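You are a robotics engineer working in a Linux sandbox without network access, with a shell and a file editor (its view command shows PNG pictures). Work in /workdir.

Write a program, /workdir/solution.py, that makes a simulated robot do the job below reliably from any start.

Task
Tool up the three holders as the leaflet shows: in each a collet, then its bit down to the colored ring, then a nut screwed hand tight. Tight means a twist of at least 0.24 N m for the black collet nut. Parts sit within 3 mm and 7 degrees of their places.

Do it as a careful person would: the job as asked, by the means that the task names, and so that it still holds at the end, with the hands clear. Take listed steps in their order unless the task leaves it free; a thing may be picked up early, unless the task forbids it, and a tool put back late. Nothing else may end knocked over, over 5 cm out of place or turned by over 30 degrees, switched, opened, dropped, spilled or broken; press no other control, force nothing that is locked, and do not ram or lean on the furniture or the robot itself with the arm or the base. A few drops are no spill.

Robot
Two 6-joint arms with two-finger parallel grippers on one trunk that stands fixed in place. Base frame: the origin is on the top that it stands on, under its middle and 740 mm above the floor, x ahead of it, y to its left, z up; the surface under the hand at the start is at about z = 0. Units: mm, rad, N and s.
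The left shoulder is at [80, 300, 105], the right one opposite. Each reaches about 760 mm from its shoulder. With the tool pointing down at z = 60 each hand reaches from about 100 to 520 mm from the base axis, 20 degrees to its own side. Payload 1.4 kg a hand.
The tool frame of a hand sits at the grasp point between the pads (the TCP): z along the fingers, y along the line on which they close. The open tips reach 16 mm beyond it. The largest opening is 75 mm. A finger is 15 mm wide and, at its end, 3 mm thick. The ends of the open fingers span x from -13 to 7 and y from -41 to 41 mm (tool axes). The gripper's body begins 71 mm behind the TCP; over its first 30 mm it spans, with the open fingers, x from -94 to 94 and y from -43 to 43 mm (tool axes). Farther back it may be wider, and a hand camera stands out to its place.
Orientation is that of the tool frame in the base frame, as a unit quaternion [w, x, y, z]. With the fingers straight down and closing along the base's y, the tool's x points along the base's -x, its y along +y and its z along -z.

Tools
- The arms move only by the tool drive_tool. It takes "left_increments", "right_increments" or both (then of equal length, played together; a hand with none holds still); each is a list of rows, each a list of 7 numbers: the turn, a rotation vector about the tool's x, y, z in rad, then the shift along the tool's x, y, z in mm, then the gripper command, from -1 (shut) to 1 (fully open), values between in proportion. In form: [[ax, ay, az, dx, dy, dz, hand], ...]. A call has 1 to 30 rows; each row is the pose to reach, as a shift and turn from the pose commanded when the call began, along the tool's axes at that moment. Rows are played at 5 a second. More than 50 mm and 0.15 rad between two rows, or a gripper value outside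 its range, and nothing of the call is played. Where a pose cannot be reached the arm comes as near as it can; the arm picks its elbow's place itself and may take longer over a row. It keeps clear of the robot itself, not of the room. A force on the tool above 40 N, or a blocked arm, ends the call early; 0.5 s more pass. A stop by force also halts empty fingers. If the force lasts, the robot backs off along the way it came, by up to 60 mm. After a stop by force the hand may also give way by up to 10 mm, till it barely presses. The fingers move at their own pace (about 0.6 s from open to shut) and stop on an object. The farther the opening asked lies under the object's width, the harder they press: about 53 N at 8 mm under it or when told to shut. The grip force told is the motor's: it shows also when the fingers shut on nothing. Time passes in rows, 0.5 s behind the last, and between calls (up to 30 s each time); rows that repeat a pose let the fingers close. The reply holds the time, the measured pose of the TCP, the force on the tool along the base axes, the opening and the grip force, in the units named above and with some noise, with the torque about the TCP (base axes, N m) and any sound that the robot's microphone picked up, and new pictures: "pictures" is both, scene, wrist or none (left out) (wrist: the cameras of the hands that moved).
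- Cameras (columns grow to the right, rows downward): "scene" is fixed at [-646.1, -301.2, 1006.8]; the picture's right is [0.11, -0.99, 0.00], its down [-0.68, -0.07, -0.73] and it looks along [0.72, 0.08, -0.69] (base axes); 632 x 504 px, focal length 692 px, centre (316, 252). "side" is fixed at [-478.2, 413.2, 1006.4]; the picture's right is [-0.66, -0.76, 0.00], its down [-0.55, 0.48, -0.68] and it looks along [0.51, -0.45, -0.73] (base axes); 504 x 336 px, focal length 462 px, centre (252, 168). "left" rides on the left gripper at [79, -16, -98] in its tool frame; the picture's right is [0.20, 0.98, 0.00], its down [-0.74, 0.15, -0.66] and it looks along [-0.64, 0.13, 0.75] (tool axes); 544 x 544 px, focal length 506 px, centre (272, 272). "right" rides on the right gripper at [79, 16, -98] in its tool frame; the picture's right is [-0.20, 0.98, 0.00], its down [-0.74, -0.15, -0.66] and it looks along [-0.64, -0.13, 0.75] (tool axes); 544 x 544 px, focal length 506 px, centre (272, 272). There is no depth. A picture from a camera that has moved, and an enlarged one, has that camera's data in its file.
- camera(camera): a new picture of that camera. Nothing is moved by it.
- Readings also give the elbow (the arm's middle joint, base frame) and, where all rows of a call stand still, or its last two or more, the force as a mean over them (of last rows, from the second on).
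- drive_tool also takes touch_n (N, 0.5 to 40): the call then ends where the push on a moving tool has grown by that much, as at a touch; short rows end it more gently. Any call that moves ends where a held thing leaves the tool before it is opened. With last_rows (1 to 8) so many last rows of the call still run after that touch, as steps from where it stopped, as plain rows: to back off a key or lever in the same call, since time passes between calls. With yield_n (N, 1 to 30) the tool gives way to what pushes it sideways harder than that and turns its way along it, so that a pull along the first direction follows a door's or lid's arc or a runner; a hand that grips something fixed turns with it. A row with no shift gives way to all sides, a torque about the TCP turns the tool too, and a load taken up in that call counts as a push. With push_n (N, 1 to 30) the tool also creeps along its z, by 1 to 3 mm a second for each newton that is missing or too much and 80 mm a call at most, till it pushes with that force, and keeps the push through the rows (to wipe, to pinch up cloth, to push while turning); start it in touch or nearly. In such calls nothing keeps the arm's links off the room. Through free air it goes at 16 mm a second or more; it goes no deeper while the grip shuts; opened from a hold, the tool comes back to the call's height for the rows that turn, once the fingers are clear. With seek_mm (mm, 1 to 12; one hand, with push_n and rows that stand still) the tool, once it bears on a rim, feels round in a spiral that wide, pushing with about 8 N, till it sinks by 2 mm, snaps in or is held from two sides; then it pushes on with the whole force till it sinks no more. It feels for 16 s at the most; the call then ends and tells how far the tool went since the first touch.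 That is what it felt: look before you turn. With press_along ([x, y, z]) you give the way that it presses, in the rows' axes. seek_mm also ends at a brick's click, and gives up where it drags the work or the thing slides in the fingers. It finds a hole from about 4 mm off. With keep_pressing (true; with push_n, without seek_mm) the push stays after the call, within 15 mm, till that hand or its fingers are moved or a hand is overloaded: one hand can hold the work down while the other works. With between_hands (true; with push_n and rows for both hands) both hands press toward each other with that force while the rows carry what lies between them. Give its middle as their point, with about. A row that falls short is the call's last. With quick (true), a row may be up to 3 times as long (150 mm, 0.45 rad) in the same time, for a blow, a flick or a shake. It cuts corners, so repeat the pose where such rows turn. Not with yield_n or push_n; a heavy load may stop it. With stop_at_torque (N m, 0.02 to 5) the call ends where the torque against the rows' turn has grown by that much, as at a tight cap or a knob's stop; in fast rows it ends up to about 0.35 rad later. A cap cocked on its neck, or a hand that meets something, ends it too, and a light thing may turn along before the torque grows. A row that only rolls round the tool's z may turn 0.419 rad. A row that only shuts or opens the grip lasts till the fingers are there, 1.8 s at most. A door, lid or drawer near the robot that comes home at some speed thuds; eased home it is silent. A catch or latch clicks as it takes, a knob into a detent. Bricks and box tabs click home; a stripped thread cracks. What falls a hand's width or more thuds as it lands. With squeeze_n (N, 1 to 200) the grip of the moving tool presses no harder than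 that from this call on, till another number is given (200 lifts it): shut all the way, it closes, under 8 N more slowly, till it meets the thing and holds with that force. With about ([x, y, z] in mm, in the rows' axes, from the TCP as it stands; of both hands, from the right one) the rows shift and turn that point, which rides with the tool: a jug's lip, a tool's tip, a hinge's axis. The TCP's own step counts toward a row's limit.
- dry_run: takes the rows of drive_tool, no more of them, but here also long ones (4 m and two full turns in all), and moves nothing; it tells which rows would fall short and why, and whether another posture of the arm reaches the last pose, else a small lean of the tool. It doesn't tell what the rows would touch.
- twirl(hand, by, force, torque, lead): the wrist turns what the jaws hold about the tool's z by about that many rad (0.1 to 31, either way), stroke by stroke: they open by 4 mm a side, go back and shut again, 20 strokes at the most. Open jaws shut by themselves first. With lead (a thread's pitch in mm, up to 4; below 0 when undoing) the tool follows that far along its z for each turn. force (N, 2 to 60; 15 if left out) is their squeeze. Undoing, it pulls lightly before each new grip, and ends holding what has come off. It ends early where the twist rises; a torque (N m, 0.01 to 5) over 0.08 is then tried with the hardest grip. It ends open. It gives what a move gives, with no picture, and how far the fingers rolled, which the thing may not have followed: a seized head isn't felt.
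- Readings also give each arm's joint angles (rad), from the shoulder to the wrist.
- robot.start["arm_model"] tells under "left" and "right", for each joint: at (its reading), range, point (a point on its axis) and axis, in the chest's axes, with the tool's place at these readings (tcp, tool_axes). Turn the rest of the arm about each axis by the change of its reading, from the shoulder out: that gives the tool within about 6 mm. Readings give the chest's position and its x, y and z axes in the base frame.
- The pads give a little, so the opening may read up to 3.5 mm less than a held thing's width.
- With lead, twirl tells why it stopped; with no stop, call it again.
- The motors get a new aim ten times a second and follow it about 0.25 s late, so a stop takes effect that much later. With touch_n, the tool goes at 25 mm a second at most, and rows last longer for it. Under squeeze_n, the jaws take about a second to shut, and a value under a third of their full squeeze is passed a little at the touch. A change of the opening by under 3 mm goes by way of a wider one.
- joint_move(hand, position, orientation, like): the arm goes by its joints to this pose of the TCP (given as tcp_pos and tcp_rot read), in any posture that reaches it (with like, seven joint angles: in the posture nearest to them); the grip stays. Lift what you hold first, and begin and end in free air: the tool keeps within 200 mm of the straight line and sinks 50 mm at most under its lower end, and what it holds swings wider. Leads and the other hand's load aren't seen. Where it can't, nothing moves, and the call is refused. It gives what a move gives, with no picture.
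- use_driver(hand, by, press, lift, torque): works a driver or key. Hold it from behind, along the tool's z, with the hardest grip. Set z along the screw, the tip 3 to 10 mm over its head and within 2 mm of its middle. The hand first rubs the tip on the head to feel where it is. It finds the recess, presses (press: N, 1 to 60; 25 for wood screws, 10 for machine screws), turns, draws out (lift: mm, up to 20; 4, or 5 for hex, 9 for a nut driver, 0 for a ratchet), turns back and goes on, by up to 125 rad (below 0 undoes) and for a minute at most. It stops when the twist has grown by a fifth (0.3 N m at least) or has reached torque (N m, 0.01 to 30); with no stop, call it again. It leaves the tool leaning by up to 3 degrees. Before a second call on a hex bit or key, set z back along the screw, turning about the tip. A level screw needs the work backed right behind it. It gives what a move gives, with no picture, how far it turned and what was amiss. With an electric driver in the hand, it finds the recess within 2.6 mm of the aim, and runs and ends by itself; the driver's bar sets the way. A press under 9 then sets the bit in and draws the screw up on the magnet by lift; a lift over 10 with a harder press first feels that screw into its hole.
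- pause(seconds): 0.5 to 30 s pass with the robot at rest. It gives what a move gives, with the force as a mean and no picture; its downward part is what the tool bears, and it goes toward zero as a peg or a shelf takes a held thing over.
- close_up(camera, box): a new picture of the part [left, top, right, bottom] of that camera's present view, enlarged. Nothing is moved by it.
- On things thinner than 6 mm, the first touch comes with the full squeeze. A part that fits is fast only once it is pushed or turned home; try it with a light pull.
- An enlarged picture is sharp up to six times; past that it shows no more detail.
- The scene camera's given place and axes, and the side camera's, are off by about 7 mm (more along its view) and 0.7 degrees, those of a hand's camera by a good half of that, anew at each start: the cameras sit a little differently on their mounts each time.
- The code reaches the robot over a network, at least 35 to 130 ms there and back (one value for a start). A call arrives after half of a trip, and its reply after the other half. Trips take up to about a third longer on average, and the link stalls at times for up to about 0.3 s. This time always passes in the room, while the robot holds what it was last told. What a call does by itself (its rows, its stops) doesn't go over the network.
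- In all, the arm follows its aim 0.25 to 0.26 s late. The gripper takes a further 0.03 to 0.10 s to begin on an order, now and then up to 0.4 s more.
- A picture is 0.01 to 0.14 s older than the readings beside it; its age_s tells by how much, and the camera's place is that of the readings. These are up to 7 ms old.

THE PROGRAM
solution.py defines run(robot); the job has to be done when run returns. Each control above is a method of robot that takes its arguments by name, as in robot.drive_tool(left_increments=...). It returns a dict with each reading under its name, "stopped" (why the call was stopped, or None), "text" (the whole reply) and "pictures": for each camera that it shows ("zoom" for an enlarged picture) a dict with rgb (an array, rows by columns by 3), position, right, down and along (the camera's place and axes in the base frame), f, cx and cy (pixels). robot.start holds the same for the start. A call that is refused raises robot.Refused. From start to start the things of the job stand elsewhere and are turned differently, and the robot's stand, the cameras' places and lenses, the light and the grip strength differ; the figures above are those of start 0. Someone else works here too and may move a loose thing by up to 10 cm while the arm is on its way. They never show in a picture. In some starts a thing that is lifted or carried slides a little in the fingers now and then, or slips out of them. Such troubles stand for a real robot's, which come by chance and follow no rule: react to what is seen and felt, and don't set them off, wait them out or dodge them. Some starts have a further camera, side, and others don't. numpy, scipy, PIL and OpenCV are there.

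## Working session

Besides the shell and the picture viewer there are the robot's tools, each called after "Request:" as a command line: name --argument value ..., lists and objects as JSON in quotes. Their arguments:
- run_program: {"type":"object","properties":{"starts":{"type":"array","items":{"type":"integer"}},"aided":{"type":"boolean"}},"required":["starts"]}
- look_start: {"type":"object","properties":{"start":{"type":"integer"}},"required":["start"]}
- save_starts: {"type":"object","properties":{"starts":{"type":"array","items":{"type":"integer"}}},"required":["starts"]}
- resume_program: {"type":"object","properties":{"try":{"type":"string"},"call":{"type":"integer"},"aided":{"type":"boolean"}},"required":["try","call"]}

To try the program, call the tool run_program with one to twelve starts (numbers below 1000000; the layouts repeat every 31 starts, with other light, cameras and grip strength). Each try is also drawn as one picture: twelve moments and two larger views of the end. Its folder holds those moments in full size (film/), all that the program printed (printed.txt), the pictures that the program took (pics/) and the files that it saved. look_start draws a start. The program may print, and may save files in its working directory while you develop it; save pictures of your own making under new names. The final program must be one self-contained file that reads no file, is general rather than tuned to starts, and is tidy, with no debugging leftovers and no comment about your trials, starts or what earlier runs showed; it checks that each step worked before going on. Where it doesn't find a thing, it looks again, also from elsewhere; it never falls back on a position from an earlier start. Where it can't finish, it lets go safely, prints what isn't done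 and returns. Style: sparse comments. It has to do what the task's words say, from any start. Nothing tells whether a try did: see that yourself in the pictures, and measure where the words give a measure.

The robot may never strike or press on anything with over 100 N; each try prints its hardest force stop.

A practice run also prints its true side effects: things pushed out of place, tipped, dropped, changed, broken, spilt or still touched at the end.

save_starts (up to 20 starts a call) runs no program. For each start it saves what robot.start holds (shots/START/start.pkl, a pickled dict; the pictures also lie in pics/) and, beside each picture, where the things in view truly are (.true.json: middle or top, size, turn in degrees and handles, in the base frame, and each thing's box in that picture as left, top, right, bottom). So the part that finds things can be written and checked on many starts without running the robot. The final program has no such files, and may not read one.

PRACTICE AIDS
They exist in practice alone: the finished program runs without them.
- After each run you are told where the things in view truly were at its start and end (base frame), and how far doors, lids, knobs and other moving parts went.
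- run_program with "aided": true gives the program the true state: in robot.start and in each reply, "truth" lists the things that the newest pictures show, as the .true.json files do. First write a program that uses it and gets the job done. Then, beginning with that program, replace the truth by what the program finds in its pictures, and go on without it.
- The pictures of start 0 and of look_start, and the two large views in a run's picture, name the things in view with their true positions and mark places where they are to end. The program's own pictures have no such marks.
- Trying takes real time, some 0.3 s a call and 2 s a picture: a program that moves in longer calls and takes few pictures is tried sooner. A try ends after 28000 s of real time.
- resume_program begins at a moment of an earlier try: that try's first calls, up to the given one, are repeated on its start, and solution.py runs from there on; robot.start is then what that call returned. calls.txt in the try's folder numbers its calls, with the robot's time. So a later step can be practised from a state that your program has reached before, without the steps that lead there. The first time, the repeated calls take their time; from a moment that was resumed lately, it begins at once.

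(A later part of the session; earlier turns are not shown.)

```bash
cd /workdir && cat src/b_fit.py src/c_things.py
```

```text
# ---------------------------------------------------------------- fitting outlines to pictures

def segment(a, b, step):
    a, b = np.array(a, float), np.array(b, float)
    n = max(3, round(norm(b - a) / step))
    return np.hstack([a + (np.arange(n)[:, None] + 0.5) / n * (b - a), np.tile(unit(b - a), (n, 1))])


class Lathe:
    """A turned body: its section as (r, z), and which corners and walls of it show as edges."""

    def __init__(self, section, rings, walls=(), at=(0, 0, 0)):
        self.section, self.rings, self.walls = np.array(section, float), rings, walls
        self.at = np.array(at, float)
        corners = np.where(self.section == (0, np.nan), (-1, 0), self.section) + (0, 5)
        solid = cv2.fillPoly(np.zeros((450, 150), np.uint8), [np.int32(corners * 80)], 1, shift=4)
        self.solid = cv2.erode(solid, np.ones((3, 3), np.uint8)) > 0

    def edges(self, eye):
        out = []
        for r, z in self.section[self.rings]:
            a = np.linspace(0, 2 * math.pi, int(24 + 2 * r), endpoint=False)
            c, s = np.cos(a), np.sin(a)
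            out.append(np.c_[r * c, r * s, z + 0 * a, -s, c, 0 * a])
        e = eye - self.at
        for (r0, z0), (r1, z1) in (self.section[i:i + 2] for i in self.walls):
            half = math.acos(np.clip((r0 + (r1 - r0) / (z1 - z0) * (e[2] - z0)) / norm(e[:2]), -1, 1))
            for a in math.atan2(e[1], e[0]) + np.array([-half, half]):
                out.append(segment(rz(a) @ (r0, 0, z0), rz(a) @ (r1, 0, z1), 2))
        return np.vstack(out) + np.r_[self.at, 0, 0, 0]

    def holds(self, X):
        X = X - self.at
        r, z = np.hypot(X[..., 0], X[..., 1]) * 5 + 0.5, X[..., 2] * 5 + 25.5
        return self.solid[np.clip(z, 0, 449).astype(int), np.minimum(r, 149).astype(int)]


class Block:
    def __init__(self, length, width, height):
        self.half = np.array([length, width, height]) / 2

    def edges(self, eye):
        x, y, h = self.half
        return np.vstack([line for z in (0, 2 * h) for s in (-1, 1) for line in (
            segment((5 - x, s * y, z), (x - 5, s * y, z), 5), segment((s * x, 4 - y, z), (s * x, y - 4, z), 5))])

    def holds(self, X):
        return (abs(X - UP * self.half) < self.half - 0.15).all(-1)


class Wire:
    """Edges that always show, as runs of points."""

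    def __init__(self, runs, step):
        self.points = np.vstack([segment(a, b, step) for run in runs for a, b in zip(run, run[1:])])

    def edges(self, eye):
        return self.points

    def holds(self, X):
        return np.zeros(X.shape[:-1], bool)


def hidden(bodies, X, eye):
    rays = X[:, None] + unit(eye - X)[:, None] * np.geomspace(0.4, 130, 56)[:, None]
    return np.any([body.holds(rays).any(1) for body in bodies], axis=0)


class Picture:
    def __init__(self, shot):
        self.rgb, self.f, self.centre = shot['rgb'], shot['f'], np.array([shot['cx'], shot['cy']])
        self.size = np.array(self.rgb.shape[1::-1])
        u, _, v = np.linalg.svd(np.array([shot['right'], shot['down'], shot['along']], float).T)
        self.pose = pose(shot['position'], u @ v)

    def pixel(self, Y):
        return self.centre + self.f * Y[..., :2] / np.maximum(Y[..., 2:], 1)

    def ray(self, uv):
        xy = (np.asarray(uv) - self.centre) / self.f
        return unit(np.concatenate([xy, np.ones_like(xy[..., :1])], -1))

    def shows(self, Y, border=4):
        uv = self.pixel(Y)
        return (Y[..., 2] > 30) & ((uv > border) & (uv < self.size - border)).all(-1)

    @cached_property
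    def tone(self):
        return cv2.GaussianBlur(np.sqrt(self.rgb.astype(np.float32) + 8), (0, 0), 1.0)

    @cached_property
    def gradient(self):
        gx, gy = cv2.Sobel(self.tone, -1, 1, 0) / 8, cv2.Sobel(self.tone, -1, 0, 1) / 8
        g = np.sqrt(((gx + 1j * gy) ** 2).sum(2))
        return g, np.median(abs(g))

    @cached_property
    def edge_distance(self):
        """For each of eight directions, how far it is to an edge that faces that way."""
        g, noise = self.gradient
        gx, gy = (np.int16(np.clip(part * 50 / noise, -2e4, 2e4)) for part in (g.real, g.imag))
        edge = cv2.Canny(gx, gy, 130, 220, L2gradient=True) > 0
        facing = np.angle(g) * 8 / math.pi
        return np.array([cv2.distanceTransform(np.uint8(~edge | (abs((facing - k + 4) % 8 - 4) > 1)), cv2.DIST_L2, 3)
                         for k in range(8)])

    def nearest_edge(self, uv, normal, reach):
        """Offset along each normal to the likeliest edge, and that edge's weight from 0 to 1."""
        t = np.arange(-reach - 1, reach + 1.01, 0.5)
        profile = 0
        for k in (-1.5, 0, 1.5):
            at = np.float32(uv[:, None] + t[:, None] * normal[:, None] + k * normal[:, None, ::-1] * (1, -1) - 0.5)
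            profile = profile + cv2.remap(self.tone, at, None, cv2.INTER_LINEAR, borderMode=cv2.BORDER_REPLICATE) / 3
        g = norm(profile[:, 2:] - profile[:, :-2], axis=2) / self.gradient[1]
        a, b, c, t = g[:, :-2], g[:, 1:-1], g[:, 2:], t[2:-2]
        merit = ((b >= a) & (b > c)) * np.minimum(b, 7 + 0.1 * b) * np.exp(-(t / reach) ** 2)
        i = np.arange(len(uv)), merit.argmax(1)
        offset = t[i[1]] + 0.25 * (a[i] - c[i]) / np.minimum(a[i] - 2 * b[i] + c[i], -1e-6)
        return offset, np.where(merit[i] > 0, np.clip((b[i] - 1.5) / 3, 0, 1), 0)


class Fit:
    """The pose T of bodies in a camera's frame, found from their edges.

    spread maps six standard normal numbers to a shift and a turn about pivot, away from the guess."""

    def __init__(self, bodies, guess, pivot, spread, covered=None):
        self.bodies, self.guess, self.spread, self.covered = bodies, guess, spread, covered
        self.pivot, self.u = np.array(pivot, float), np.zeros(6)
        self.score, self.count, self.sureness = 0., 0, np.zeros((6, 6))

    @property
    def T(self):
        d = self.spread @ self.u
        return shifted(about(apply(self.guess, self.pivot), turn(d[3:])) @ self.guess, d[:3])

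    @property
    def covariance(self):
        return self.spread @ inv(self.sureness / 9 + 0.01 * np.eye(6)) @ self.spread.T

    def outline(self):
        T = self.T
        eye = inv(T)[:3, 3]
        E = np.vstack([body.edges(eye) for body in self.bodies])
        E = E[~hidden(self.bodies, E[:, :3], eye)]
        return E[~self.covered(apply(T, E[:, :3]))] if self.covered and len(E) else E

    def project(self, picture, E):
        """Pixels, image normals and pixel motion per u of the points that the picture shows."""
        T = self.T
        Y = apply(T, E[:, :3])
        keep = picture.shows(Y)
        Y = Y[keep]
        uv = picture.pixel(Y)
        normal = unit(picture.pixel(Y + 0.05 * E[keep, 3:] @ T[:3, :3].T) - uv)[:, ::-1] * (1, -1)
        moves = self.spread[:3].T + np.cross(self.spread[3:].T, (Y - apply(T, self.pivot))[:, None])
        J = picture.f / Y[:, None, 2:] * (moves[..., :2] - (Y[:, :2] / Y[:, 2:])[:, None] * moves[..., 2:])
        return uv, normal, J

    def search(self, picture, tries=3000):
        uv, normal, J = self.project(picture, self.outline())
        if len(uv) < 15:
            return self
        pick = RNG.permutation(len(uv))[:260]
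        uv, J = np.float32(uv[pick].ravel()), np.float32(J[pick].transpose(1, 0, 2).reshape(6, -1))
        w, h = picture.size
        layer = np.round(np.arctan2(normal[pick, 1], normal[pick, 0]) * 8 / math.pi).astype(int) % 8 * w * h
        table = picture.edge_distance.ravel()

        def cost(U, cap):
            at = (uv + np.float32(U - self.u) @ J).astype(np.int32)
            d = table[layer + np.clip(at[:, 1::2], 0, h - 1) * w + np.clip(at[:, ::2], 0, w - 1)]
            return np.minimum(d, cap).mean(1) / cap + 0.002 * (U ** 2).sum(1)

        U = np.vstack([self.u, RNG.normal(size=(tries, 6)) * 1.3])
        U = U[np.argsort(np.concatenate([cost(part, 9) for part in np.array_split(U, 8)]))[:160]]
        for cap, rounds in ((7, 20), (4, 30), (2.5, 30)):
            costs = cost(U, cap)
            for _ in range(rounds):
                a, b, c = (U[RNG.permutation(len(U))] for _ in range(3))
                near = norm((U[:, None] - U[np.argsort(costs)[:24]]) * norm(J, axis=1), axis=2).argmin(1)
                base = np.where(RNG.random((len(U), 1)) < 0.5, U[np.argsort(costs)[near]], c)
                trial = base + (a - b) * RNG.uniform(0, 0.9, (len(U), 1)) ** 2
                new = cost(trial, cap)
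                U, costs = np.where((new < costs)[:, None], trial, U), np.minimum(new, costs)
        self.u = U[costs.argmin()]
        return self

    def refine(self, pictures, reaches=(4, 3, 2.5, 2)):
        for reach in reaches:
            E = self.outline()
            A, offset, weight = [], [], []
            for picture in pictures:
                uv, normal, J = self.project(picture, E)
                if len(uv):
                    d, w = picture.nearest_edge(uv, normal, reach)
                    A.append((J * normal[:, None]).sum(2)), offset.append(d), weight.append(w)
            if not A:
                self.score, self.count = 0., 0
                break
            A, offset, weight = np.vstack(A), np.concatenate(offset), np.concatenate(weight)
            step = np.zeros(6)
            for scale in reach * np.array([1, 0.7, 0.5, 0.4, 0.35, 0.35]):
                w = weight / (1 + ((A @ step - offset) / scale) ** 2) ** 2
                self.sureness = A.T @ (A * w[:, None])
                step = np.linalg.solve(self.sureness + 2 * np.eye(6), A.T @ (w * offset) - 2 * self.u)
            self.u = self.u + step
            self.score, self.count = np.mean(weight * (abs(A @ step - offset) < 1.2)), len(offset)
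        return self


# ---------------------------------------------------------------- the things

MOUTH = 74.4
SEATED = 52.0
RING_IN_STAND = 26.3
COLOURS = ('blue', 'green', 'red')
HOLDER_X = (-85, 0, 85)
BIT_X = {'blue': 0, 'green': 50, 'red': -50}
BIT_TOP = {'blue': 44, 'green': 37.5, 'red': 40}
SHANK = 24.3


def holder_body(x):
    return Lathe([(0, 26), (23, 26.4), (23, 30.4), (19.5, 34.4), (23, 38.4), (23, 42.45), (14.7, 42.45), (15, 60.5),
                  (11.9, 60.5), (12.5, 73.6), (10.57, MOUTH), (7.5, 50), (0, 50)], [1, 2, 4, 5, 6, 7, 8, 9, 10],
                 [6, 8], (x, 0, 0))


def collet_body(at=(0, 0, 0)):
    return Lathe([(7.4, 0), (10.05, 22.3), (8.6, 23), (8.6, 24.5), (10.05, 24.5), (10.05, 30.1), (9.35, 31), (4.2, 31),
                  (3.1, 29.5), (3.1, 0)], [0, 1, 4, 5, 6, 7, 8], [0, 4], at)


def nut_body(at=(0, 0, 0)):
    return Lathe([(16.9, 0), (16.95, 18), (15, 21), (7.2, 21), (7.2, 18), (12.6, 18), (12.6, 0)], [0, 1, 2, 3], [0], at)


def bit_body(colour, at=(0, 0, 0)):
    """The origin is at the underside of the ring."""
    low = [(0, -SHANK), (3, -SHANK), (3, 0), (5.94, 0), (5.94, 8.4)]
    if colour == 'blue':
        return Lathe(low + [(3, 8.4), (3, 41.4), (0, 44)], [1, 3, 4, 6], [1, 3, 5], at)
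    if colour == 'green':
        return Lathe(low + [(3, 8.4), (3, 16), (5.97, 16), (5.97, 36.6), (0, 37.5)], [1, 3, 4, 7, 8], [1, 3, 7], at)
    return Lathe(low + [(1.8, 8.4), (1.8, 32), (4, 34.5), (4, 37.5), (0, 40)], [1, 3, 4], [1, 3, 5], at)


RACK = [Block(250, 80.1, 25.9)] + [holder_body(x) for x in HOLDER_X]
STAND = [Block(147.4, 29.3, 25.1)] + [Lathe([(0, 20), (4.47, 20), (4.47, 25.8), (0, 25.8)], [2], at=(x, 0, 0))
                                      for x in (-65.6, 65.6)]

FINGER_RUNS = ([(7, 23.6, -50), (6.8, 7.6, -11.2), (6.7, 3, 15)],
               [(5.5, 0, 16), (-4.4, 0, 16), (-16.3, 0, 3), (-55.5, 2.8, -40)])
PAD = np.array([0., 0., 11.])


def finger_thickness(z):
    return np.interp(z, (-50, -11.2, 15), (23.6, 7.6, 3))


def finger_back(z):
    return np.interp(z, (-70, -40, 3, 16), (-95, -55.5, -16.3, -4.4))


def behind_fingers(X, eye, gap):
    """Which points, given in the tool's frame, the fingers or the palm hide from the eye."""
    d = X - eye

    def crossing(axis, value):
        t = (value - eye[axis]) / np.where(abs(d[:, axis]) < 1e-6, 1e-6, d[:, axis])
        return (t > 0) & (t < 1), (eye + t[:, None] * d).T

    met, (x, y, z) = crossing(0, 6.8)
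    out = met & ((z < -66) | (z < 16.7) & (abs(y) > gap / 2 - 0.7) & (abs(y) < gap / 2 + finger_thickness(z) + 0.9))
    for s in (-1, 1):
        met, (x, y, z) = crossing(1, s * (gap / 2 - 0.3))
        out |= met & (z < 16.7) & (x < 7.5) & (x > finger_back(z) - 1)
    return out


def hand_spheres(side, gap):
    """Spheres (x, y, z, radius) in the tool's frame that enclose the hand and its camera."""
    finger = [(4, 1.5, 13, 3), (-2, 1.5, 13, 3), (2, 2, 6, 5), (-7, 2, 6, 5), (0, 3, -4, 7), (-14, 3, -5, 7),
              (-2, 6, -20, 10), (-27, 5, -21, 9), (-6, 9, -38, 13), (-40, 8, -40, 13),
              (-8, 12, -57, 16), (-40, 12, -58, 16), (-74, 12, -63, 17)]
    body = [(x, s * 20, -88, 25) for x in (-16, -45, -74) for s in (-1, 1)]
    rest = [(-44, 0, -115, 36), (-44, 0, -145, 36), (84, 16 * side, -103, 19), (55, 11 * side, -112, 11),
            (20, 5 * side, -124, 11)]
    return np.array([(x, s * (gap / 2 + y), z, r) for s in (-1, 1) for x, y, z, r in finger] + body + rest, float)
```

```bash
cd /workdir && cat src/d_est.py src/e_arm.py
```

```text
# ---------------------------------------------------------------- where things are

class Estimate:
    """One Kalman filter over the errors of the arms and cameras and the places of the things."""

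    def __init__(self):
        self.x, self.P, self.slots = np.zeros(0), np.zeros((0, 0)), {}

    def __getitem__(self, key):
        return self.x[self.slots[key]]

    def put(self, key, mean, sigma):
        if key not in self.slots:
            self.slots[key] = np.arange(len(sigma)) + len(self.x)
            self.x, self.P = np.pad(self.x, (0, len(sigma))), np.pad(self.P, (0, len(sigma)))
        i = self.slots[key]
        self.x[i], self.P[i], self.P[:, i] = mean, 0, 0
        self.P[i, i] = np.square(sigma)

    def doubt(self, key, sigma):
        i = self.slots[key]
        self.P[i, i] += np.square(sigma)

    def slope(self, keys, function):
        value = function()
        J = np.zeros((len(value), len(self.x)))
        for i in np.concatenate([self.slots[key] for key in keys]):
            self.x[i] += 1e-5
            J[:, i] = (function() - value) / 1e-5
            self.x[i] -= 1e-5
        return value, J

    def spread(self, keys, function, noise):
        J = self.slope(keys, function)[1]
        return np.linalg.cholesky(J @ self.P @ J.T + noise)

    def correct(self, keys, miss, noise):
        """Moves the estimate so that miss() comes to zero; a surprising measurement counts for less."""
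        before = self.x.copy()
        for _ in range(2):
            r, J = self.slope(keys, miss)
            r = r - J @ (self.x - before)
            S = J @ self.P @ J.T
            surprise = r @ np.linalg.solve(S + noise, r)
            K = self.P @ J.T @ inv(S + noise * max(1, surprise / 12))
            self.x = before - K @ r
        self.P = self.P - K @ J @ self.P
        self.P = (self.P + self.P.T) / 2


def difference(A, B, pivot):
    return np.r_[apply(A, pivot) - apply(B, pivot), rotvec(A[:3, :3] @ B[:3, :3].T)]


class Thing:
    def __init__(self, estimate, kind, bodies, place, sigma):
        self.estimate, self.kind, self.bodies = estimate, kind, list(bodies)
        estimate.put(self, place, sigma)

    @property
    def T(self):
        x, y, yaw = self.estimate[self]
        return pose((x, y, 0), rz(yaw))

    @property
    def p(self):
        return self.T[:3, 3]


class Sight:
    """The pictures taken from one place by one camera."""

    SLACK = np.diag(np.square([0.8, 0.8, 0.8, 0.004, 0.004, 0.004]))

    def __init__(self, owner, shot, locate, covered):
        self.owner, self.pictures, self.locate, self.covered = owner, [Picture(shot)], locate, covered

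    @property
    def T(self):
        return self.locate()

    def zoom(self, points, least=50):
        """Adds a close-up of the given points."""
        wide = self.pictures[0]
        uv = wide.pixel(apply(inv(self.T), points))
        half = min(max(np.ptp(uv, axis=0).max() / 2, least), 200) * wide.size / wide.size.min()
        middle = np.clip((uv.min(0) + uv.max(0)) / 2, half, wide.size - half)
        box = [int(v) for v in np.r_[middle - half, middle + half]]
        self.pictures.append(Picture(self.owner.robot.close_up(camera=self.owner.name, box=box)['pictures']['zoom']))

    def fit(self, bodies, guess, pivot, spread, covered):
        size = abs(spread[:3]).sum(1).max()
        fit = Fit(bodies, guess, pivot, spread, covered).search(self.pictures[0], 20000 if size > 8 else 3000)
        if size > 8:
            narrow = np.minimum(norm(spread, axis=1), (2, 2, 3, 0.02, 0.02, 0.02))
            second = Fit(bodies, fit.T, pivot, np.diag(narrow), covered).search(self.pictures[0])
            fit.u = np.linalg.solve(spread, difference(second.T, guess, pivot))
        fit.refine(self.pictures[:1])
        return fit.refine(self.pictures, (6, 4, 3, 2, 2)) if len(self.pictures) > 1 else fit

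    def find(self, thing, pivot, least=0.55):
        """Fits a thing where it is expected; gives its pose as this sight shows it, or None."""
        estimate, keys = thing.estimate, (self.owner, thing)

        def expected():
            return inv(self.T) @ thing.T

        guess = expected()
        spread = estimate.spread(keys, lambda: difference(expected(), guess, pivot), self.SLACK * 2)
        self.last = fit = self.fit(thing.bodies, guess, pivot, spread, self.covered)
        if fit.score < least or fit.count < 50:
            return None
        estimate.correct(keys, lambda: difference(expected(), fit.T, pivot), fit.covariance + self.SLACK)
        return self.T @ fit.T


# ---------------------------------------------------------------- the arms

# Friction holds a joint until its command leads it by LAG; a one-row pulse beyond KICK moves it by GAIN of the excess.
LAG = np.array([0.008, 0.022, 0.016, 0.017, 0.016, 0.014])
KICK = np.array([0.012, 0.043, 0.027, 0.028, 0.027, 0.022])
GAIN = np.array([0.3, 0.75, 0.6, 0.45, 0.3, 0.35])
MIDDLE = np.array([0.4, 0.3, 1.4, 1.3, 1.57, 0])


class Arm:
    def __init__(self, robot, name, estimate):
        self.robot, self.name, self.estimate = robot, name, estimate
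        self.side = 1 if name == 'right' else -1
        self.foot = np.array([60., -300. * self.side, 0.])
        self.read(robot.start)
        self.command, self.opening, self.held = None, 75., None
        self.kick = np.array([KICK, KICK])
        self.mount = inv(forward(self.side, self.q)) @ Picture(robot.start['pictures'][name]).pose
        self.calibrate_mount(Picture(robot.start['pictures'][name]))
        # Joint offsets and gains, shift and lean of the foot, turn of the camera.
        estimate.put(self, 0, np.repeat([0.02, 0.035, 0.01, 10, 0.012, 0.005], [3, 3, 6, 3, 3, 3]))
        estimate.correct([self], lambda: (self.tool - forward(self.side, self.q))[:3, 3], 64 * np.eye(3))

    def calibrate_mount(self, picture):
        runs = [(np.array(run) + (0, self.gap / 2, 0)) * (1, s, 1) for run in FINGER_RUNS for s in (-1, 1)]
        spread = np.diag([4, 4, 4, 0.004, 0.004, 0.004])
        fit = Fit([Wire(runs, 1.7)], inv(self.mount), self.mount[:3, 3], spread).search(picture, 10000)
        self.calibrated = fit.refine([picture]).score > 0.75
        if self.calibrated:
            self.mount = inv(fit.T)

    def read(self, reply):
        self.reply, name = reply, self.name
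        q = np.array(reply[name + '_joint angles'])[[0, 1, 3, 4, 5, 6]]
        told = pose(reply[name + '_tcp_pos'], Rotation.from_quat(np.roll(reply[name + '_tcp_rot'], -1)).as_matrix())
        w = np.repeat([1 / 0.07, 1 / 8e-4], 3)
        A = np.vstack([jacobian(self.side, q) * w[:, None], np.eye(6) / 4e-4])
        b = np.r_[difference(told, forward(self.side, q), (0, 0, 0)) * w, np.zeros(6)]
        self.q = q + np.linalg.lstsq(A, b, rcond=None)[0]
        self.gap = reply[name + '_finger_gap']
        self.force, self.moment = np.array(reply[name + '_force']), np.array(reply[name + '_moment'])

    @property
    def base(self):
        e = self.estimate[self]
        return shifted(about(self.foot, turn(e[15:18])), e[12:15])

    def frames(self, q):
        e, base = self.estimate[self], self.base
        return [base @ frame for frame in chain(self.side, q + e[:6] + e[6:12] * (q - MIDDLE))]

    @property
    def tool(self):
        return self.frames(self.q)[-1]

    @property
    def eye(self):
        """The camera in the tool's frame."""
        return self.mount @ pose(R=turn(self.estimate[self][18:]))

    def joints(self, T, margin=0.04):
        """The readings at which the tool truly has pose T, or None."""
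        e, q = self.estimate[self], inverse(self.side, inv(self.base) @ T, -0.2)
        if q is not None:
            q = (q - e[:6] + e[6:12] * MIDDLE) / (1 + e[6:12])
            if np.all((q > LOW + margin) & (q < HIGH - margin)):
                return q
        return None

    def sight(self):
        shots = self.reply.get('pictures') or {}
        shot = shots[self.name] if self.name in shots else self.robot.camera(camera=self.name)['pictures'][self.name]
        q, gap, eye = self.q, self.gap, self.eye

        def covered(Y, by_load=True):
            X = apply(eye, Y)
            out = behind_fingers(X, eye[:3, 3], gap)
            if by_load and self.held:
                into = inv(self.held.in_hand)
                out |= hidden(self.held.bodies, apply(into, X), apply(into, eye[:3, 3]))
            return out

        return Sight(self, shot, lambda: self.frames(q)[-1] @ self.eye, covered)

    def hold_still(self):
        """Makes the present pose the commanded one."""
        self.command = forward(self.side, np.clip(self.q, LOW + 0.005, HIGH - 0.005))
        w = np.roll(Rotation.from_matrix(self.command[:3, :3]).as_quat(), 1)
        self.read(self.robot.joint_move(hand=self.name, position=self.command[:3, 3].tolist(), orientation=w.tolist()))

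    def play(self, commands, opening=None, look=False, **options):
        """Plays joint commands, one row each, and gives the reason if the robot stopped early."""
        if self.command is None:
            self.hold_still()
        self.opening = self.opening if opening is None else opening
        poses = [self.command]
        for goal in forward(self.side, np.clip(commands, LOW + 0.002, HIGH - 0.002)):
            start = poses[-1]
            d = difference(goal, start, (0, 0, 0))
            n = math.ceil(max(norm(d[:3]) / 48, norm(d[3:]) / 0.145, 1))
            poses += [pose(start[:3, 3] + d[:3] * k / n, turn(d[3:] * k / n) @ start[:3, :3]) for k in range(1, n + 1)]
        for first in range(1, len(poses), 30):
            steps = inv(self.command) @ np.array(poses[first:first + 30])
            rows = [[*rotvec(T[:3, :3]).tolist(), *T[:3, 3].tolist(), self.opening / 37.5 - 1] for T in steps]
            wanted = {'pictures': 'wrist'} if look and first + 30 >= len(poses) else {}
            self.read(self.robot.drive_tool(**{self.name + '_increments': rows}, **wanted, **options))
            self.command = self.command @ steps[-1]
            if self.reply['stopped']:
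                self.command = None
                return self.reply['stopped']
        return None

    def follow(self, way, relax=True, **options):
        """Moves through joint positions, leading each joint by what its friction takes."""
        way = np.array(way)
        ahead = way[np.minimum(np.arange(len(way)) + 1, len(way) - 1)] - np.vstack([self.q, way[:-1]])
        led = way + LAG * np.clip(ahead / 0.002, -1, 1)
        return self.play([*led, led[-1], way[-1]] if relax else led, **options)

    def line(self, goal, step):
        start = self.tool
        d = difference(goal, start, (0, 0, 0))
        n = math.ceil(max(norm(d[:3]) / step, norm(d[3:]) / 0.12, 1))
        way = [self.joints(pose(start[:3, 3] + d[:3] * k / n, turn(d[3:] * k / n) @ start[:3, :3]), -0.02)
               for k in range(1, n + 1)]
        if any(q is None for q in way):
            raise Trouble('a pose is out of reach')
        return way

    def glide(self, goal, step=15, **options):
        return self.follow(self.line(goal, step), **options)

    def grip(self, opening, **options):
        return self.play([self.q] * 2, opening, **options)

    def nudge(self, error):
        """Moves the joints by small amounts: by a pulse, or for more by a short steady lead."""
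        start, sign, size = self.q, np.sign(error), abs(error)
        back, joint = (sign < 0).astype(int), np.arange(6)
        far = size > 0.012
        pulse = np.where(far, 0, sign * (self.kick[back, joint] + size / GAIN))
        lead = np.where(far, error + sign * LAG, 0)
        rows = [start + lead] * 2 * int(far.any()) + [start + lead + pulse, start + error * np.where(far, 1, 0.6)]
        self.play(rows)
        short = np.where(far, 0, size - sign * (self.q - start)) * abs(sign)
        self.kick[back, joint] = np.clip(self.kick[back, joint] + np.clip(0.5 * short / GAIN, -0.004, 0.005),
                                         0.5 * KICK, 1.7 * KICK)

    def settle(self, goal, point, sideways, height=1.5, tries=10):
        """Brings a point of the tool to where it is in pose goal; the wrist takes up the last sideways error."""
        target, wanted = apply(goal, point), self.joints(goal, -0.02)
        if wanted is None:
            raise Trouble('a pose is out of reach')
        for _ in range(tries):
            miss = target - apply(self.tool, point)
            error = wanted - self.q
            J = jacobian(self.side, self.q, apply(forward(self.side, self.q), point))[:3]
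            move = np.where(abs(error) > (0.006, 0.012, 0.012, 0.02, 0.02, 0.025), error, 0)
            if norm(miss[:2]) < sideways and abs(miss[2]) < height and not move[3:].any():
                return True
            if abs((miss - J @ move)[2]) > 0.7 * height:
                move[1] += (miss - J @ move)[2] / J[2, 1]
            move[3:5] += np.linalg.solve(J[:2, 3:5], (miss - J @ move)[:2])
            self.nudge(np.where(abs(move) * norm(J, axis=0) > 0.4 * sideways, move, 0))
        return False
```

```bash
cd /workdir && cat dev/dbg.py dev/x5.py dev/lib.py dev/t3.py dev/tile.py; cat /tmp/truth.py; ls runs 2>/dev/null; ls -d */
```

```text
# ================================================================ practice-only logging
import pickle, time as _time, traceback
np.set_printoptions(precision=2, suppress=True, linewidth=200)
LOG = []
NOTES = []


def overlay(pic, fits, label=''):
    im = (255 * (pic.rgb / 255.) ** .75).astype(np.uint8)
    for F in fits:
        uv, n, _ = F.project(pic, F.outline())
        if not len(uv): continue
        d, w = pic.nearest_edge(uv, n, 2)
        for p, g in zip(uv, (abs(d) < 1.2) & (w > .3)):
            cv2.circle(im, tuple(np.round((p - .5) * 16).astype(int)), 13, (0, 255, 0) if g else (255, 0, 255), -1, cv2.LINE_AA, 4)
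    cv2.putText(im, label, (5, 30), 0, .5, (255, 255, 0)); return im


class Spy:
    def __init__(s, robot):
        s._r, s.start, s.Refused, s.n, s.t = robot, robot.start, robot.Refused, 0, 0.

    def __getattr__(s, name):
        def call(**kw):
            s.n += 1
            try:
                r = getattr(s._r, name)(**kw)
            except s.Refused as e:
                print('  REFUSED', s.n, name, e); raise
            s.t = r.get('time', s.t)
            LOG.append((s.n, name, kw, {k: v for k, v in r.items() if k != 'pictures'}))
            extra = [l for l in r['text'].split('\n') if l and not l.startswith(('time', 'left_', 'right_', 'chest'))]
            if name != 'dry_run' and (r['stopped'] or any('picture' not in l.lower() and 'joints allow' not in l and 'its own' not in l for l in extra)): print('  !!', s.n, name, r['stopped'], extra)
            return r
        return call


_fit = Sight.fit
def _logged_fit(self, bodies, guess, pivot, spread, covered):
    F = _fit(self, bodies, guess, pivot, spread, covered)
    n = self.owner.robot.n; k = len(NOTES); NOTES.append(0)
    d = difference(F.T, guess, pivot)
    print(f'   fit#{k} call {n} nb={len(bodies)} score {F.score:.2f} n {F.count} moved', d[:3], np.degrees(d[3:]), '|u| %.1f' % norm(F.u))
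    cv2.imwrite(f'fit{k:03d}_{n:03d}.jpg', np.hstack([overlay(p, [F], f'#{k} call {n} {F.score:.2f}') for p in self.pictures])[..., ::-1], [1, 85])
    return F
Sight.fit = _logged_fit
_run = run
def run(robot):
    spy = Spy(robot)
    try:
        _run(spy)
    except Exception:
        print(traceback.format_exc())
    finally:
        print('calls', spy.n, 'time', spy.t)
        pickle.dump(LOG, open('log.pkl', 'wb'))

def grasp_pose(base, low, yaw, tilt):
    R = downward(yaw, tilt)
    sink = max(-(R @ (np.array(c) - PAD))[2] for c in ((6.8, 0, 16), (-4.4, 0, 16)))
    return pose(base + UP * (low + sink) - R @ PAD, R)


def tr(A, name):
    for t in A.reply.get('truth') or []:
        if name in t['name']: print('     truth', t['name'], t['centre'], t['tilt'], t.get('foot_top_z'), t.get('yaw'))


def st(A, tag):
    print(tag, 'call', A.robot.n, 't', A.robot.t, 'tcp', A.tool[:3, 3], 'gap', A.gap, 'F', A.force, 'M', A.moment, 'cmd-q', (inverse(A.side, A.command, -1) - A.q) * 1000 if A.command is not None else None)


def move(A, T, **kw):
    q = A.joints(T)
    d = difference(T, A.tool, (0, 0, 0))
    n = math.ceil(max(norm(d[:3]) / 38, norm(d[3:]) / 0.11, 1))
    return A.follow([A.q + (q - A.q) * k / n for k in range(1, n + 1)], **kw)


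def in_hand(A, S, part, pivot, wide=1.):
    eye = A.eye
    R = eye[:3, :3].T
    sp = np.zeros((6, 6)); sp[:3, :3] = R @ np.diag([1.5 * wide, .6, 1.5 * wide]); sp[3:, 3:] = R @ np.diag([.015, .025 * wide, .015])
    F = S.fit(part.bodies, inv(eye) @ part.in_hand, pivot, sp, lambda Y: S.covered(Y, False))
    part.in_hand = eye @ F.T
    print('   in hand', apply(part.in_hand, pivot), 'axis', part.in_hand[:3, 2], 'world', apply(A.tool @ part.in_hand, pivot), (A.tool @ part.in_hand)[:3, 2])


def pick(A, part, thing, local, low, yaw, tilt, opening, pivot, hover):
    base = apply(thing.T, local)
    for h in hover:
        G = grasp_pose(base, low, yaw, tilt)
        if h == hover[0]: move(A, shifted(G, UP * h), opening=opening, look=True)
        else: A.glide(shifted(G, UP * h), look=True)
        S = A.sight(); T = S.find(thing, np.array(local) + pivot); base = apply(T, local); st(A, f'look {h}'); print('  base', base)
    G = grasp_pose(base, low, yaw, tilt)
    n = A.robot.n; print(A.settle(shifted(G, UP * hover[-1]), PAD, 1.5, 4), A.robot.n - n)
    A.glide(G, 6); print('after glide', apply(A.tool, PAD) - apply(G, PAD))
    n = A.robot.n; print(A.settle(G, PAD, 1., 1.2), A.robot.n - n, apply(A.tool, PAD) - apply(G, PAD))
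    before = A.tool
    A.grip(0, look=True); st(A, 'gripped'); print('  moved', A.tool[:3, 3] - before[:3, 3])
    part.in_hand = inv(A.tool) @ pose(base); A.held = part
    in_hand(A, A.sight(), part, pivot)


def run(robot):
    E = Estimate(); A = Arm(robot, 'right', E); d = math.radians
    print(A.mount, A.calibrated)
    rack = Thing(E, 'rack', RACK, (417.1, -219.2, d(-45)), (2, 2, .005))
    stand = Thing(E, 'stand', STAND + [bit_body(c, (BIT_X[c], 0, RING_IN_STAND)) for c in COLOURS], (261.6, 7.1, d(-45)), (2, 2, .005))
    col = Thing(E, 'collet', [collet_body()], (130, -86, 0), (3, 3, .01))
    nut = Thing(E, 'nut', [nut_body()], (422, -361, 0), (3, 3, .01))
    A.hold_still()
    T1 = apply(rack.T, (-85, 0, 0))
    A.glide(shifted(A.tool, (-40, 0, 10)))
    move(A, pose((340, -260, 150), downward(d(10), d(12))), look=True)
    A.sight().find(rack, (0, 0, 50))
    move(A, pose(T1 + (0, 0, 140), downward(d(25), d(8))), look=True)
    A.sight().find(rack, (-85, 0, 50)); print(E[A] * 1000)
    # collet
    move(A, pose((170, -110, 130), downward(d(70), d(8))))
    pick(A, col, col, (0, 0, 0), 19, d(72), d(8), 50, (0, 0, 25), [70, 25])
    A.glide(shifted(A.tool, UP * 100), 20, look=True); tr(A, 'collet')
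    def above(h, yaw, base, tip=(0, 0, 0)):
        R = downward(yaw, 0); H = A.held.in_hand
        R = between(R @ H[:3, 2], UP) @ R
        return pose(base + UP * h - R @ apply(H, tip), R)
    move(A, above(MOUTH + 25, d(25), T1), look=True)
    for h in (25, 4):
        S = A.sight(); S.zoom([T1 + UP * 55, T1 + UP * (MOUTH + h + 35)], 80); in_hand(A, S, col, (0, 0, 25)); T = S.find(rack, (-85, 0, 65)); base = apply(T, (-85, 0, MOUTH)) - UP * MOUTH
        tr(A, 'collet'); print('base', base)
        G = above(MOUTH + 4, d(25), base)
        if h > 4: A.glide(G, 8)
        n = robot.n; print(A.settle(G, col.in_hand[:3, 3], .6), robot.n - n, apply(A.tool, col.in_hand[:3, 3]) - base); A.play([A.q], look=True)
    for h in (-8, -17, -21, -26):
        A.glide(above(MOUTH + h, d(25), base), 4); st(A, f'down {h}'); print(apply(A.tool, col.in_hand[:3, 3]) - base - UP * MOUTH)
    A.grip(34, look=True); A.held = None; tr(A, 'collet')
    A.glide(shifted(A.tool, UP * 40), 10, look=True); tr(A, 'collet')
    S = A.sight(); S.zoom([T1 + UP * 55, T1 + UP * 85], 60); T = S.find(rack, (-85, 0, 55))
    F = S.fit([collet_body()], inv(S.T) @ T @ pose((-85, 0, 52)), (0, 0, 30), np.diag([2, 2, 2, .01, .01, .01]), S.covered)
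    rel = inv(T) @ S.T @ F.T; print('seated', rel[:3, 3], rel[:3, 2], apply(rel, (0, 0, 31)))
    # bit
    bit = Thing(E, 'bit', [bit_body('blue')], (0, 0, 0), (1, 1, 1))
    move(A, pose((290, -60, 140), downward(d(55), d(8))))
    pick(A, bit, stand, (0, 0, RING_IN_STAND), 1.5, d(55), d(8), 36, (0, 0, 5), [85, 45])
    A.glide(shifted(A.tool, UP * 12), 3); st(A, 'lift'); A.glide(shifted(A.tool, UP * 25), 5); st(A, 'lift')
    A.glide(shifted(A.tool, UP * 60), 15, look=True); tr(A, 'drill')
    S = A.sight(); S.zoom([apply(A.tool @ bit.in_hand, (0, 0, z)) for z in (-30, 50)]); in_hand(A, S, bit, (0, 0, 0))
    tip = (0, 0, -SHANK)
    move(A, above(83 + 20, d(25), T1, tip), look=True)
    S = A.sight(); S.zoom([T1 + UP * 65, T1 + UP * 145], 80); in_hand(A, S, bit, (0, 0, 0)); tr(A, 'drill')
import sys,glob,pickle,os,json,time
sys.path[:0]=['/workdir/dev','/tmp']
for _f in sorted(glob.glob('/workdir/src/[a-y]_*.py')): exec(compile(open(_f).read(),_f,'exec'))
import plot
np.set_printoptions(precision=3,suppress=True,linewidth=170)
def start(s): return pickle.load(open(f'/workdir/shots/{s}/start.pkl','rb'))
def overlay(pic,fits,label='',gamma=.75,scale=1):
    im=(255*(pic.rgb/255.)**gamma).astype(np.uint8);im=cv2.resize(im,None,fx=scale,fy=scale,interpolation=cv2.INTER_CUBIC)
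    for F in fits:
        uv,n,_=F.project(pic,F.outline())
        if not len(uv): continue
        d,w=pic.nearest_edge(uv,n,2)
        for p,g in zip(uv,(abs(d)<1.2)&(w>.3)): cv2.circle(im,tuple(np.round((p*scale-.5)*16).astype(int)),14,(0,255,0) if g else (255,0,255),-1,cv2.LINE_AA,4)
    cv2.putText(im,label,(5,15),0,.5,(255,255,0));return im
def bundle(P,names,items,reaches,damp=.3):
    """items: (make(P)->bodies, fit, pictures)"""
    for reach in reaches:
        n=len(names);H=np.eye(n)*damp;b=np.zeros(n);sc=[];cache={}
        for make,F,pics in items:
            if make not in cache: cache[make]=(make(P),[make({**P,a:P[a]+1e-4}) for a in names])
            F.bodies,var=cache[make];F.refine(pics,(reach,));sc.append(F.score)
            T=F.T;eye=inv(T)[:3,3];ed=lambda B:np.vstack([x.edges(eye) for x in B]);E=ed(F.bodies)
            v=~hidden(F.bodies,E[:,:3],eye)
            if F.covered: v&=~F.covered(apply(T,E[:,:3]))
            D=[ed(B) for B in var];D=[(d if d.shape==E.shape else E)[v] for d in D];E=E[v]
            Hs=np.zeros((n+6,n+6));bs=np.zeros(n+6)
            for pic in pics:
                k=pic.shows(apply(T,E[:,:3]));uv,nn,J=F.project(pic,E)
                if not len(uv): continue
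                d,w=pic.nearest_edge(uv,nn,reach);w=w/(1+(d/(.6*reach))**2)**2
                A=np.hstack([np.array([((pic.pixel(apply(T,x[k,:3]))-uv)*nn).sum(1)*1e4 for x in D]).T,(J*nn[:,None]).sum(2)])
                Hs+=A.T@(A*w[:,None]);bs+=A.T@(w*d)
            Hs[n:,n:]+=2*np.eye(6);bs[n:]-=2*F.u;K=Hs[:n,n:]@inv(Hs[n:,n:])
            H+=Hs[:n,:n]-K@Hs[n:,:n];b+=bs[:n]-K@bs[n:]
        dx=np.linalg.solve(H,b)
        for a,d in zip(names,dx): P[a]+=d
        print(reach,np.mean(sc).round(3),np.min(sc).round(2),abs(dx).max().round(3))
    print({a:(round(float(P[a]),2),round(float(s),2)) for a,s in zip(names,np.sqrt(np.diag(inv(H)))*.5)})
    for make,F,pics in items: F.bodies=make(P);F.refine(pics,(2,2))
    print(np.array([F.score for _,F,_ in items]).round(2))
def shot(run,name):
    j=json.load(open(f'/workdir/runs/{run}/pics/{name}.json'));j['rgb']=cv2.imread(f'/workdir/runs/{run}/pics/{name}.png')[...,::-1].copy();return j
from lib import *
def mk(P):
    g=lambda *k:tuple(P[x] if isinstance(x,str) else x for x in k)
    return g
def holder(P,at):
    g=mk(P)
    return Lathe([g(0,'H'),g('rf','H2'),g('rf','z1'),(19.5,34.6),g('rf','z2'),g('rf','z3'),g('rb0','z3'),g('rb','z4'),g('rt0','z4'),g('rt','z5'),g('rm','z6'),(7.5,50),(0,50)],[1,2,4,5,6,7,8,9,10],[6,8],at)
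def rack(P): return [Block(P['L'],P['W'],P['H'])]+[holder(P,(x,0,0)) for x in(-85,0,85)]
def bit(P,k,at):
    g=mk(P)
    low=[(0,-23),(2.4,-23),(3,-22),(3,0),g('rr',0),g('rr','zr')]
    if k==0: return Lathe(low+[g('d0','zr'),g('d0','d1'),(0,45)],[4,5,7],[4,6],at)
    if k==1: return Lathe(low+[g(3,'zr'),g(3,'m0'),g('mr','m0'),g('mr','m1'),(0,39)],[4,5,8,9],[4,8],at)
    return Lathe(low+[g('p0','zr'),g('p0',33.5),(4,36),(4,38),(0,41)],[4,5],[4,6],at)
def stand(P): return [Block(P['sL'],P['sW'],P['sH'])]+[bit(P,k,(x,0,P[f'b{k}'])) for k,x in enumerate((0,50,-50))]+[Lathe([(0,20),(P['rs'],20),(P['rs'],P['zs']),(0,P['zs'])],[2],at=(s*P['sx'],0,0)) for s in(-1,1)]
def collet(P):
    g=mk(P)
    return [Lathe([g('c0','cz0'),g('c1','cz1'),g('c1b','cz1b'),(8.6,23),g(8.6,'cz2'),g('c2','cz2'),g('c2','cz3'),g('c3',31),g('c4',31),g('c5','cz5'),(3,1)],[0,1,5,6,7,8,9],[0,5])]
def nut(P):
    g=mk(P)
    return [Lathe([g('n0',0),g('n1','nz1'),g('n1','nz2'),g('n2',21),g('n3',21),g('n3',18),(12.5,18),(12.5,0)],[1,2,3,4],[1])]
P=dict(L=250.,W=80.,H=26.,H2=26.6,rf=23.,z1=30.6,z2=38.6,z3=42.6,rb0=14.5,rb=15.,z4=60.6,rt0=11.6,rt=12.3,z5=74.,rm=10.55,z6=74.6,
 sL=147.4,sW=29.5,sH=25.1,b0=25.6,b1=25.6,b2=25.6,rr=5.9,zr=8.5,d0=3.,d1=43.,m0=16.5,mr=6.,m1=37.,p0=1.8,rs=4.5,zs=25.5,sx=65.7,
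 c0=7.4,cz0=0.,c1=10.,cz1=22.,c1b=9.5,cz1b=22.9,c2=10.05,cz2=25.,cz3=30.,c3=9.3,c4=4.1,c5=3.1,cz5=30.,n0=16.,n1=16.9,nz1=.3,nz2=18.,n2=15.,n3=7.2)
MT=pose(np.array((78.6,16.2,-97.1))+(-2.9,2.5,5.3),turn(np.radians([-29.478,-36.243,96.799])))
def cover(gap):
    m=np.zeros((544,544),np.uint8);px=lambda Y:272+505.9*Y[:,:2]/Y[:,2:]
    for s in(-1,1):
        uv=px(apply(inv(MT),finger_points(s,gap)))
        for ix in([1,2,3,4,5,7],[0,1,5,6,7,8,9,10]): cv2.fillConvexPoly(m,cv2.convexHull(np.int32(uv[ix])),1)
    m[495:]=1;m=cv2.dilate(m,np.ones((7,7)))
    def f(Y):
        u=np.clip(px(Y),0,543).astype(int);return m[u[:,1],u[:,0]]>0
    return f
V=[]
for l in pickle.load(open('/workdir/runs/009_start1/log.pkl','rb')):
    S=l['r'].get('pictures',{})
    if l['tag']=='look': V.append(dict(pics=[Picture(S['right'])],r=l['r']))
    elif l['tag']=='finger': break
    elif 'zoom' in S: V[-1]['pics'].append(Picture(S['zoom']))
W={'rack':(rack,pose((417.1,-219.2,0),rz(-math.pi/4))),'stand':(stand,pose((261.6,7.1,0),rz(-math.pi/4))),'c1':(collet,pose((414,-106,0))),'n1':(nut,pose((422,-361,0))),'c2':(collet,pose((380,10,0)))}
use={'rack':range(9),'stand':range(13,19),'c1':[4,11,12],'n1':[9,10],'c2':[]}
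if __name__=='__main__':
  items=[];cv=cover(75);tags=[]
  for k,v in enumerate(V):
    pic=v['pics'][0];cam=pic.pose@pose((-2.9,2.5,5.3))
    for name,(make,T) in W.items():
        if k not in use[name]: continue
        t=time.time();G=inv(pic.pose)@T;Z=v['pics'][1].ray([272,272])
        piv=apply(inv(G),Z*200) if name in('rack','stand') else (0,0,15)
        F=Fit(make(P),G,piv,np.diag([11,11,8,.035,.035,.035]),cv).search(pic,20000)
        F=Fit(make(P),F.T,piv,np.diag([2,2,3,.02,.02,.02]),cv).search(pic).refine([pic]);s0=F.score
        F=Fit(make(P),F.T,piv,np.diag([1,1,2,.02,.02,.02]),cv).search(v['pics'][1]).refine(v['pics'])
        print(k,name,round(s0,2),round(F.score,2),F.count,round(time.time()-t,2));items.append((make,F,v['pics']));tags.append((k,name))
  bundle(P,[k for k in P if k not in('n0','c1b','cz1b','cz0','nz1')],items,[5,4,4,3,3,2,2],damp=3)
  pickle.dump((P,[(t,F.T) for t,(_,F,_) in zip(tags,items)]),open('/tmp/t3.pkl','wb'))
  plot.grid([overlay(p[1],[F],str(t)) for t,(_,F,p) in zip(tags,items) if t in[(4,'rack'),(5,'rack'),(8,'rack'),(9,'n1'),(10,'n1'),(11,'c1'),(12,'c1'),(14,'stand'),(17,'stand')]],3,'/workdir/v/a.png')
import sys,glob
from PIL import Image,ImageDraw
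def tile(fs,out,n=3,size=None):
    ims=[Image.open(f).convert('RGB') for f in fs]
    if size: ims=[im.resize((int(im.width*size/max(im.size)),int(im.height*size/max(im.size))),Image.LANCZOS) for im in ims]
    w=max(i.width for i in ims);h=max(i.height for i in ims)
    W=Image.new('RGB',(w*min(n,len(ims)),h*((len(ims)+n-1)//n)))
    for i,(im,f) in enumerate(zip(ims,fs)):
        ImageDraw.Draw(im).text((4,4),f.split('/')[-1][:-4],fill=(255,255,0));W.paste(im,(w*(i%n),h*(i//n)))
    W.save(out)
if __name__=='__main__':
    a=sys.argv;tile(a[4:],a[1],int(a[2]),int(a[3]) or None)
import pickle,glob,os,json,numpy as np
def truth(s):
    T={}
    for f in glob.glob(f'/workdir/shots/{s}/pics/*.true.json'):
        for t in json.load(open(f))['things']:
            T[(t['name'],tuple(t['centre']))]=t
    return list(T.values())
SS=sorted(int(os.path.basename(p)) for p in glob.glob('/workdir/shots/*'))
if __name__=='__main__':
  for s in SS:
    T=truth(s)
    out=f'{s:2d} '
    for n in ['spring collet','black collet nut','blue drill bit','green sanding drum','red ball probe','tooling leaflet']:
        out+=n.split()[0][:3]+':'+' '.join(f"({t['centre'][0]:.0f},{t['centre'][1]:.0f})"+(f"y{t['yaw']:.0f}" if n in('blue drill bit','tooling leaflet') else '') for t in T if t['name']==n)+' '
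    print(out)
    for t in T:
        if t['tilt']!=0 or t['name'] not in ['spring collet','black collet nut','blue drill bit','green sanding drum','red ball probe','tooling leaflet']: print('   ',t)
003_start1
005_start1
006_start1
006_start8
007_start1
007_start8
008_start1
008_start8
009_start1
010_start1
__pycache__/
dev/
pics/
runs/
shots/
src/
start0/
v/
```

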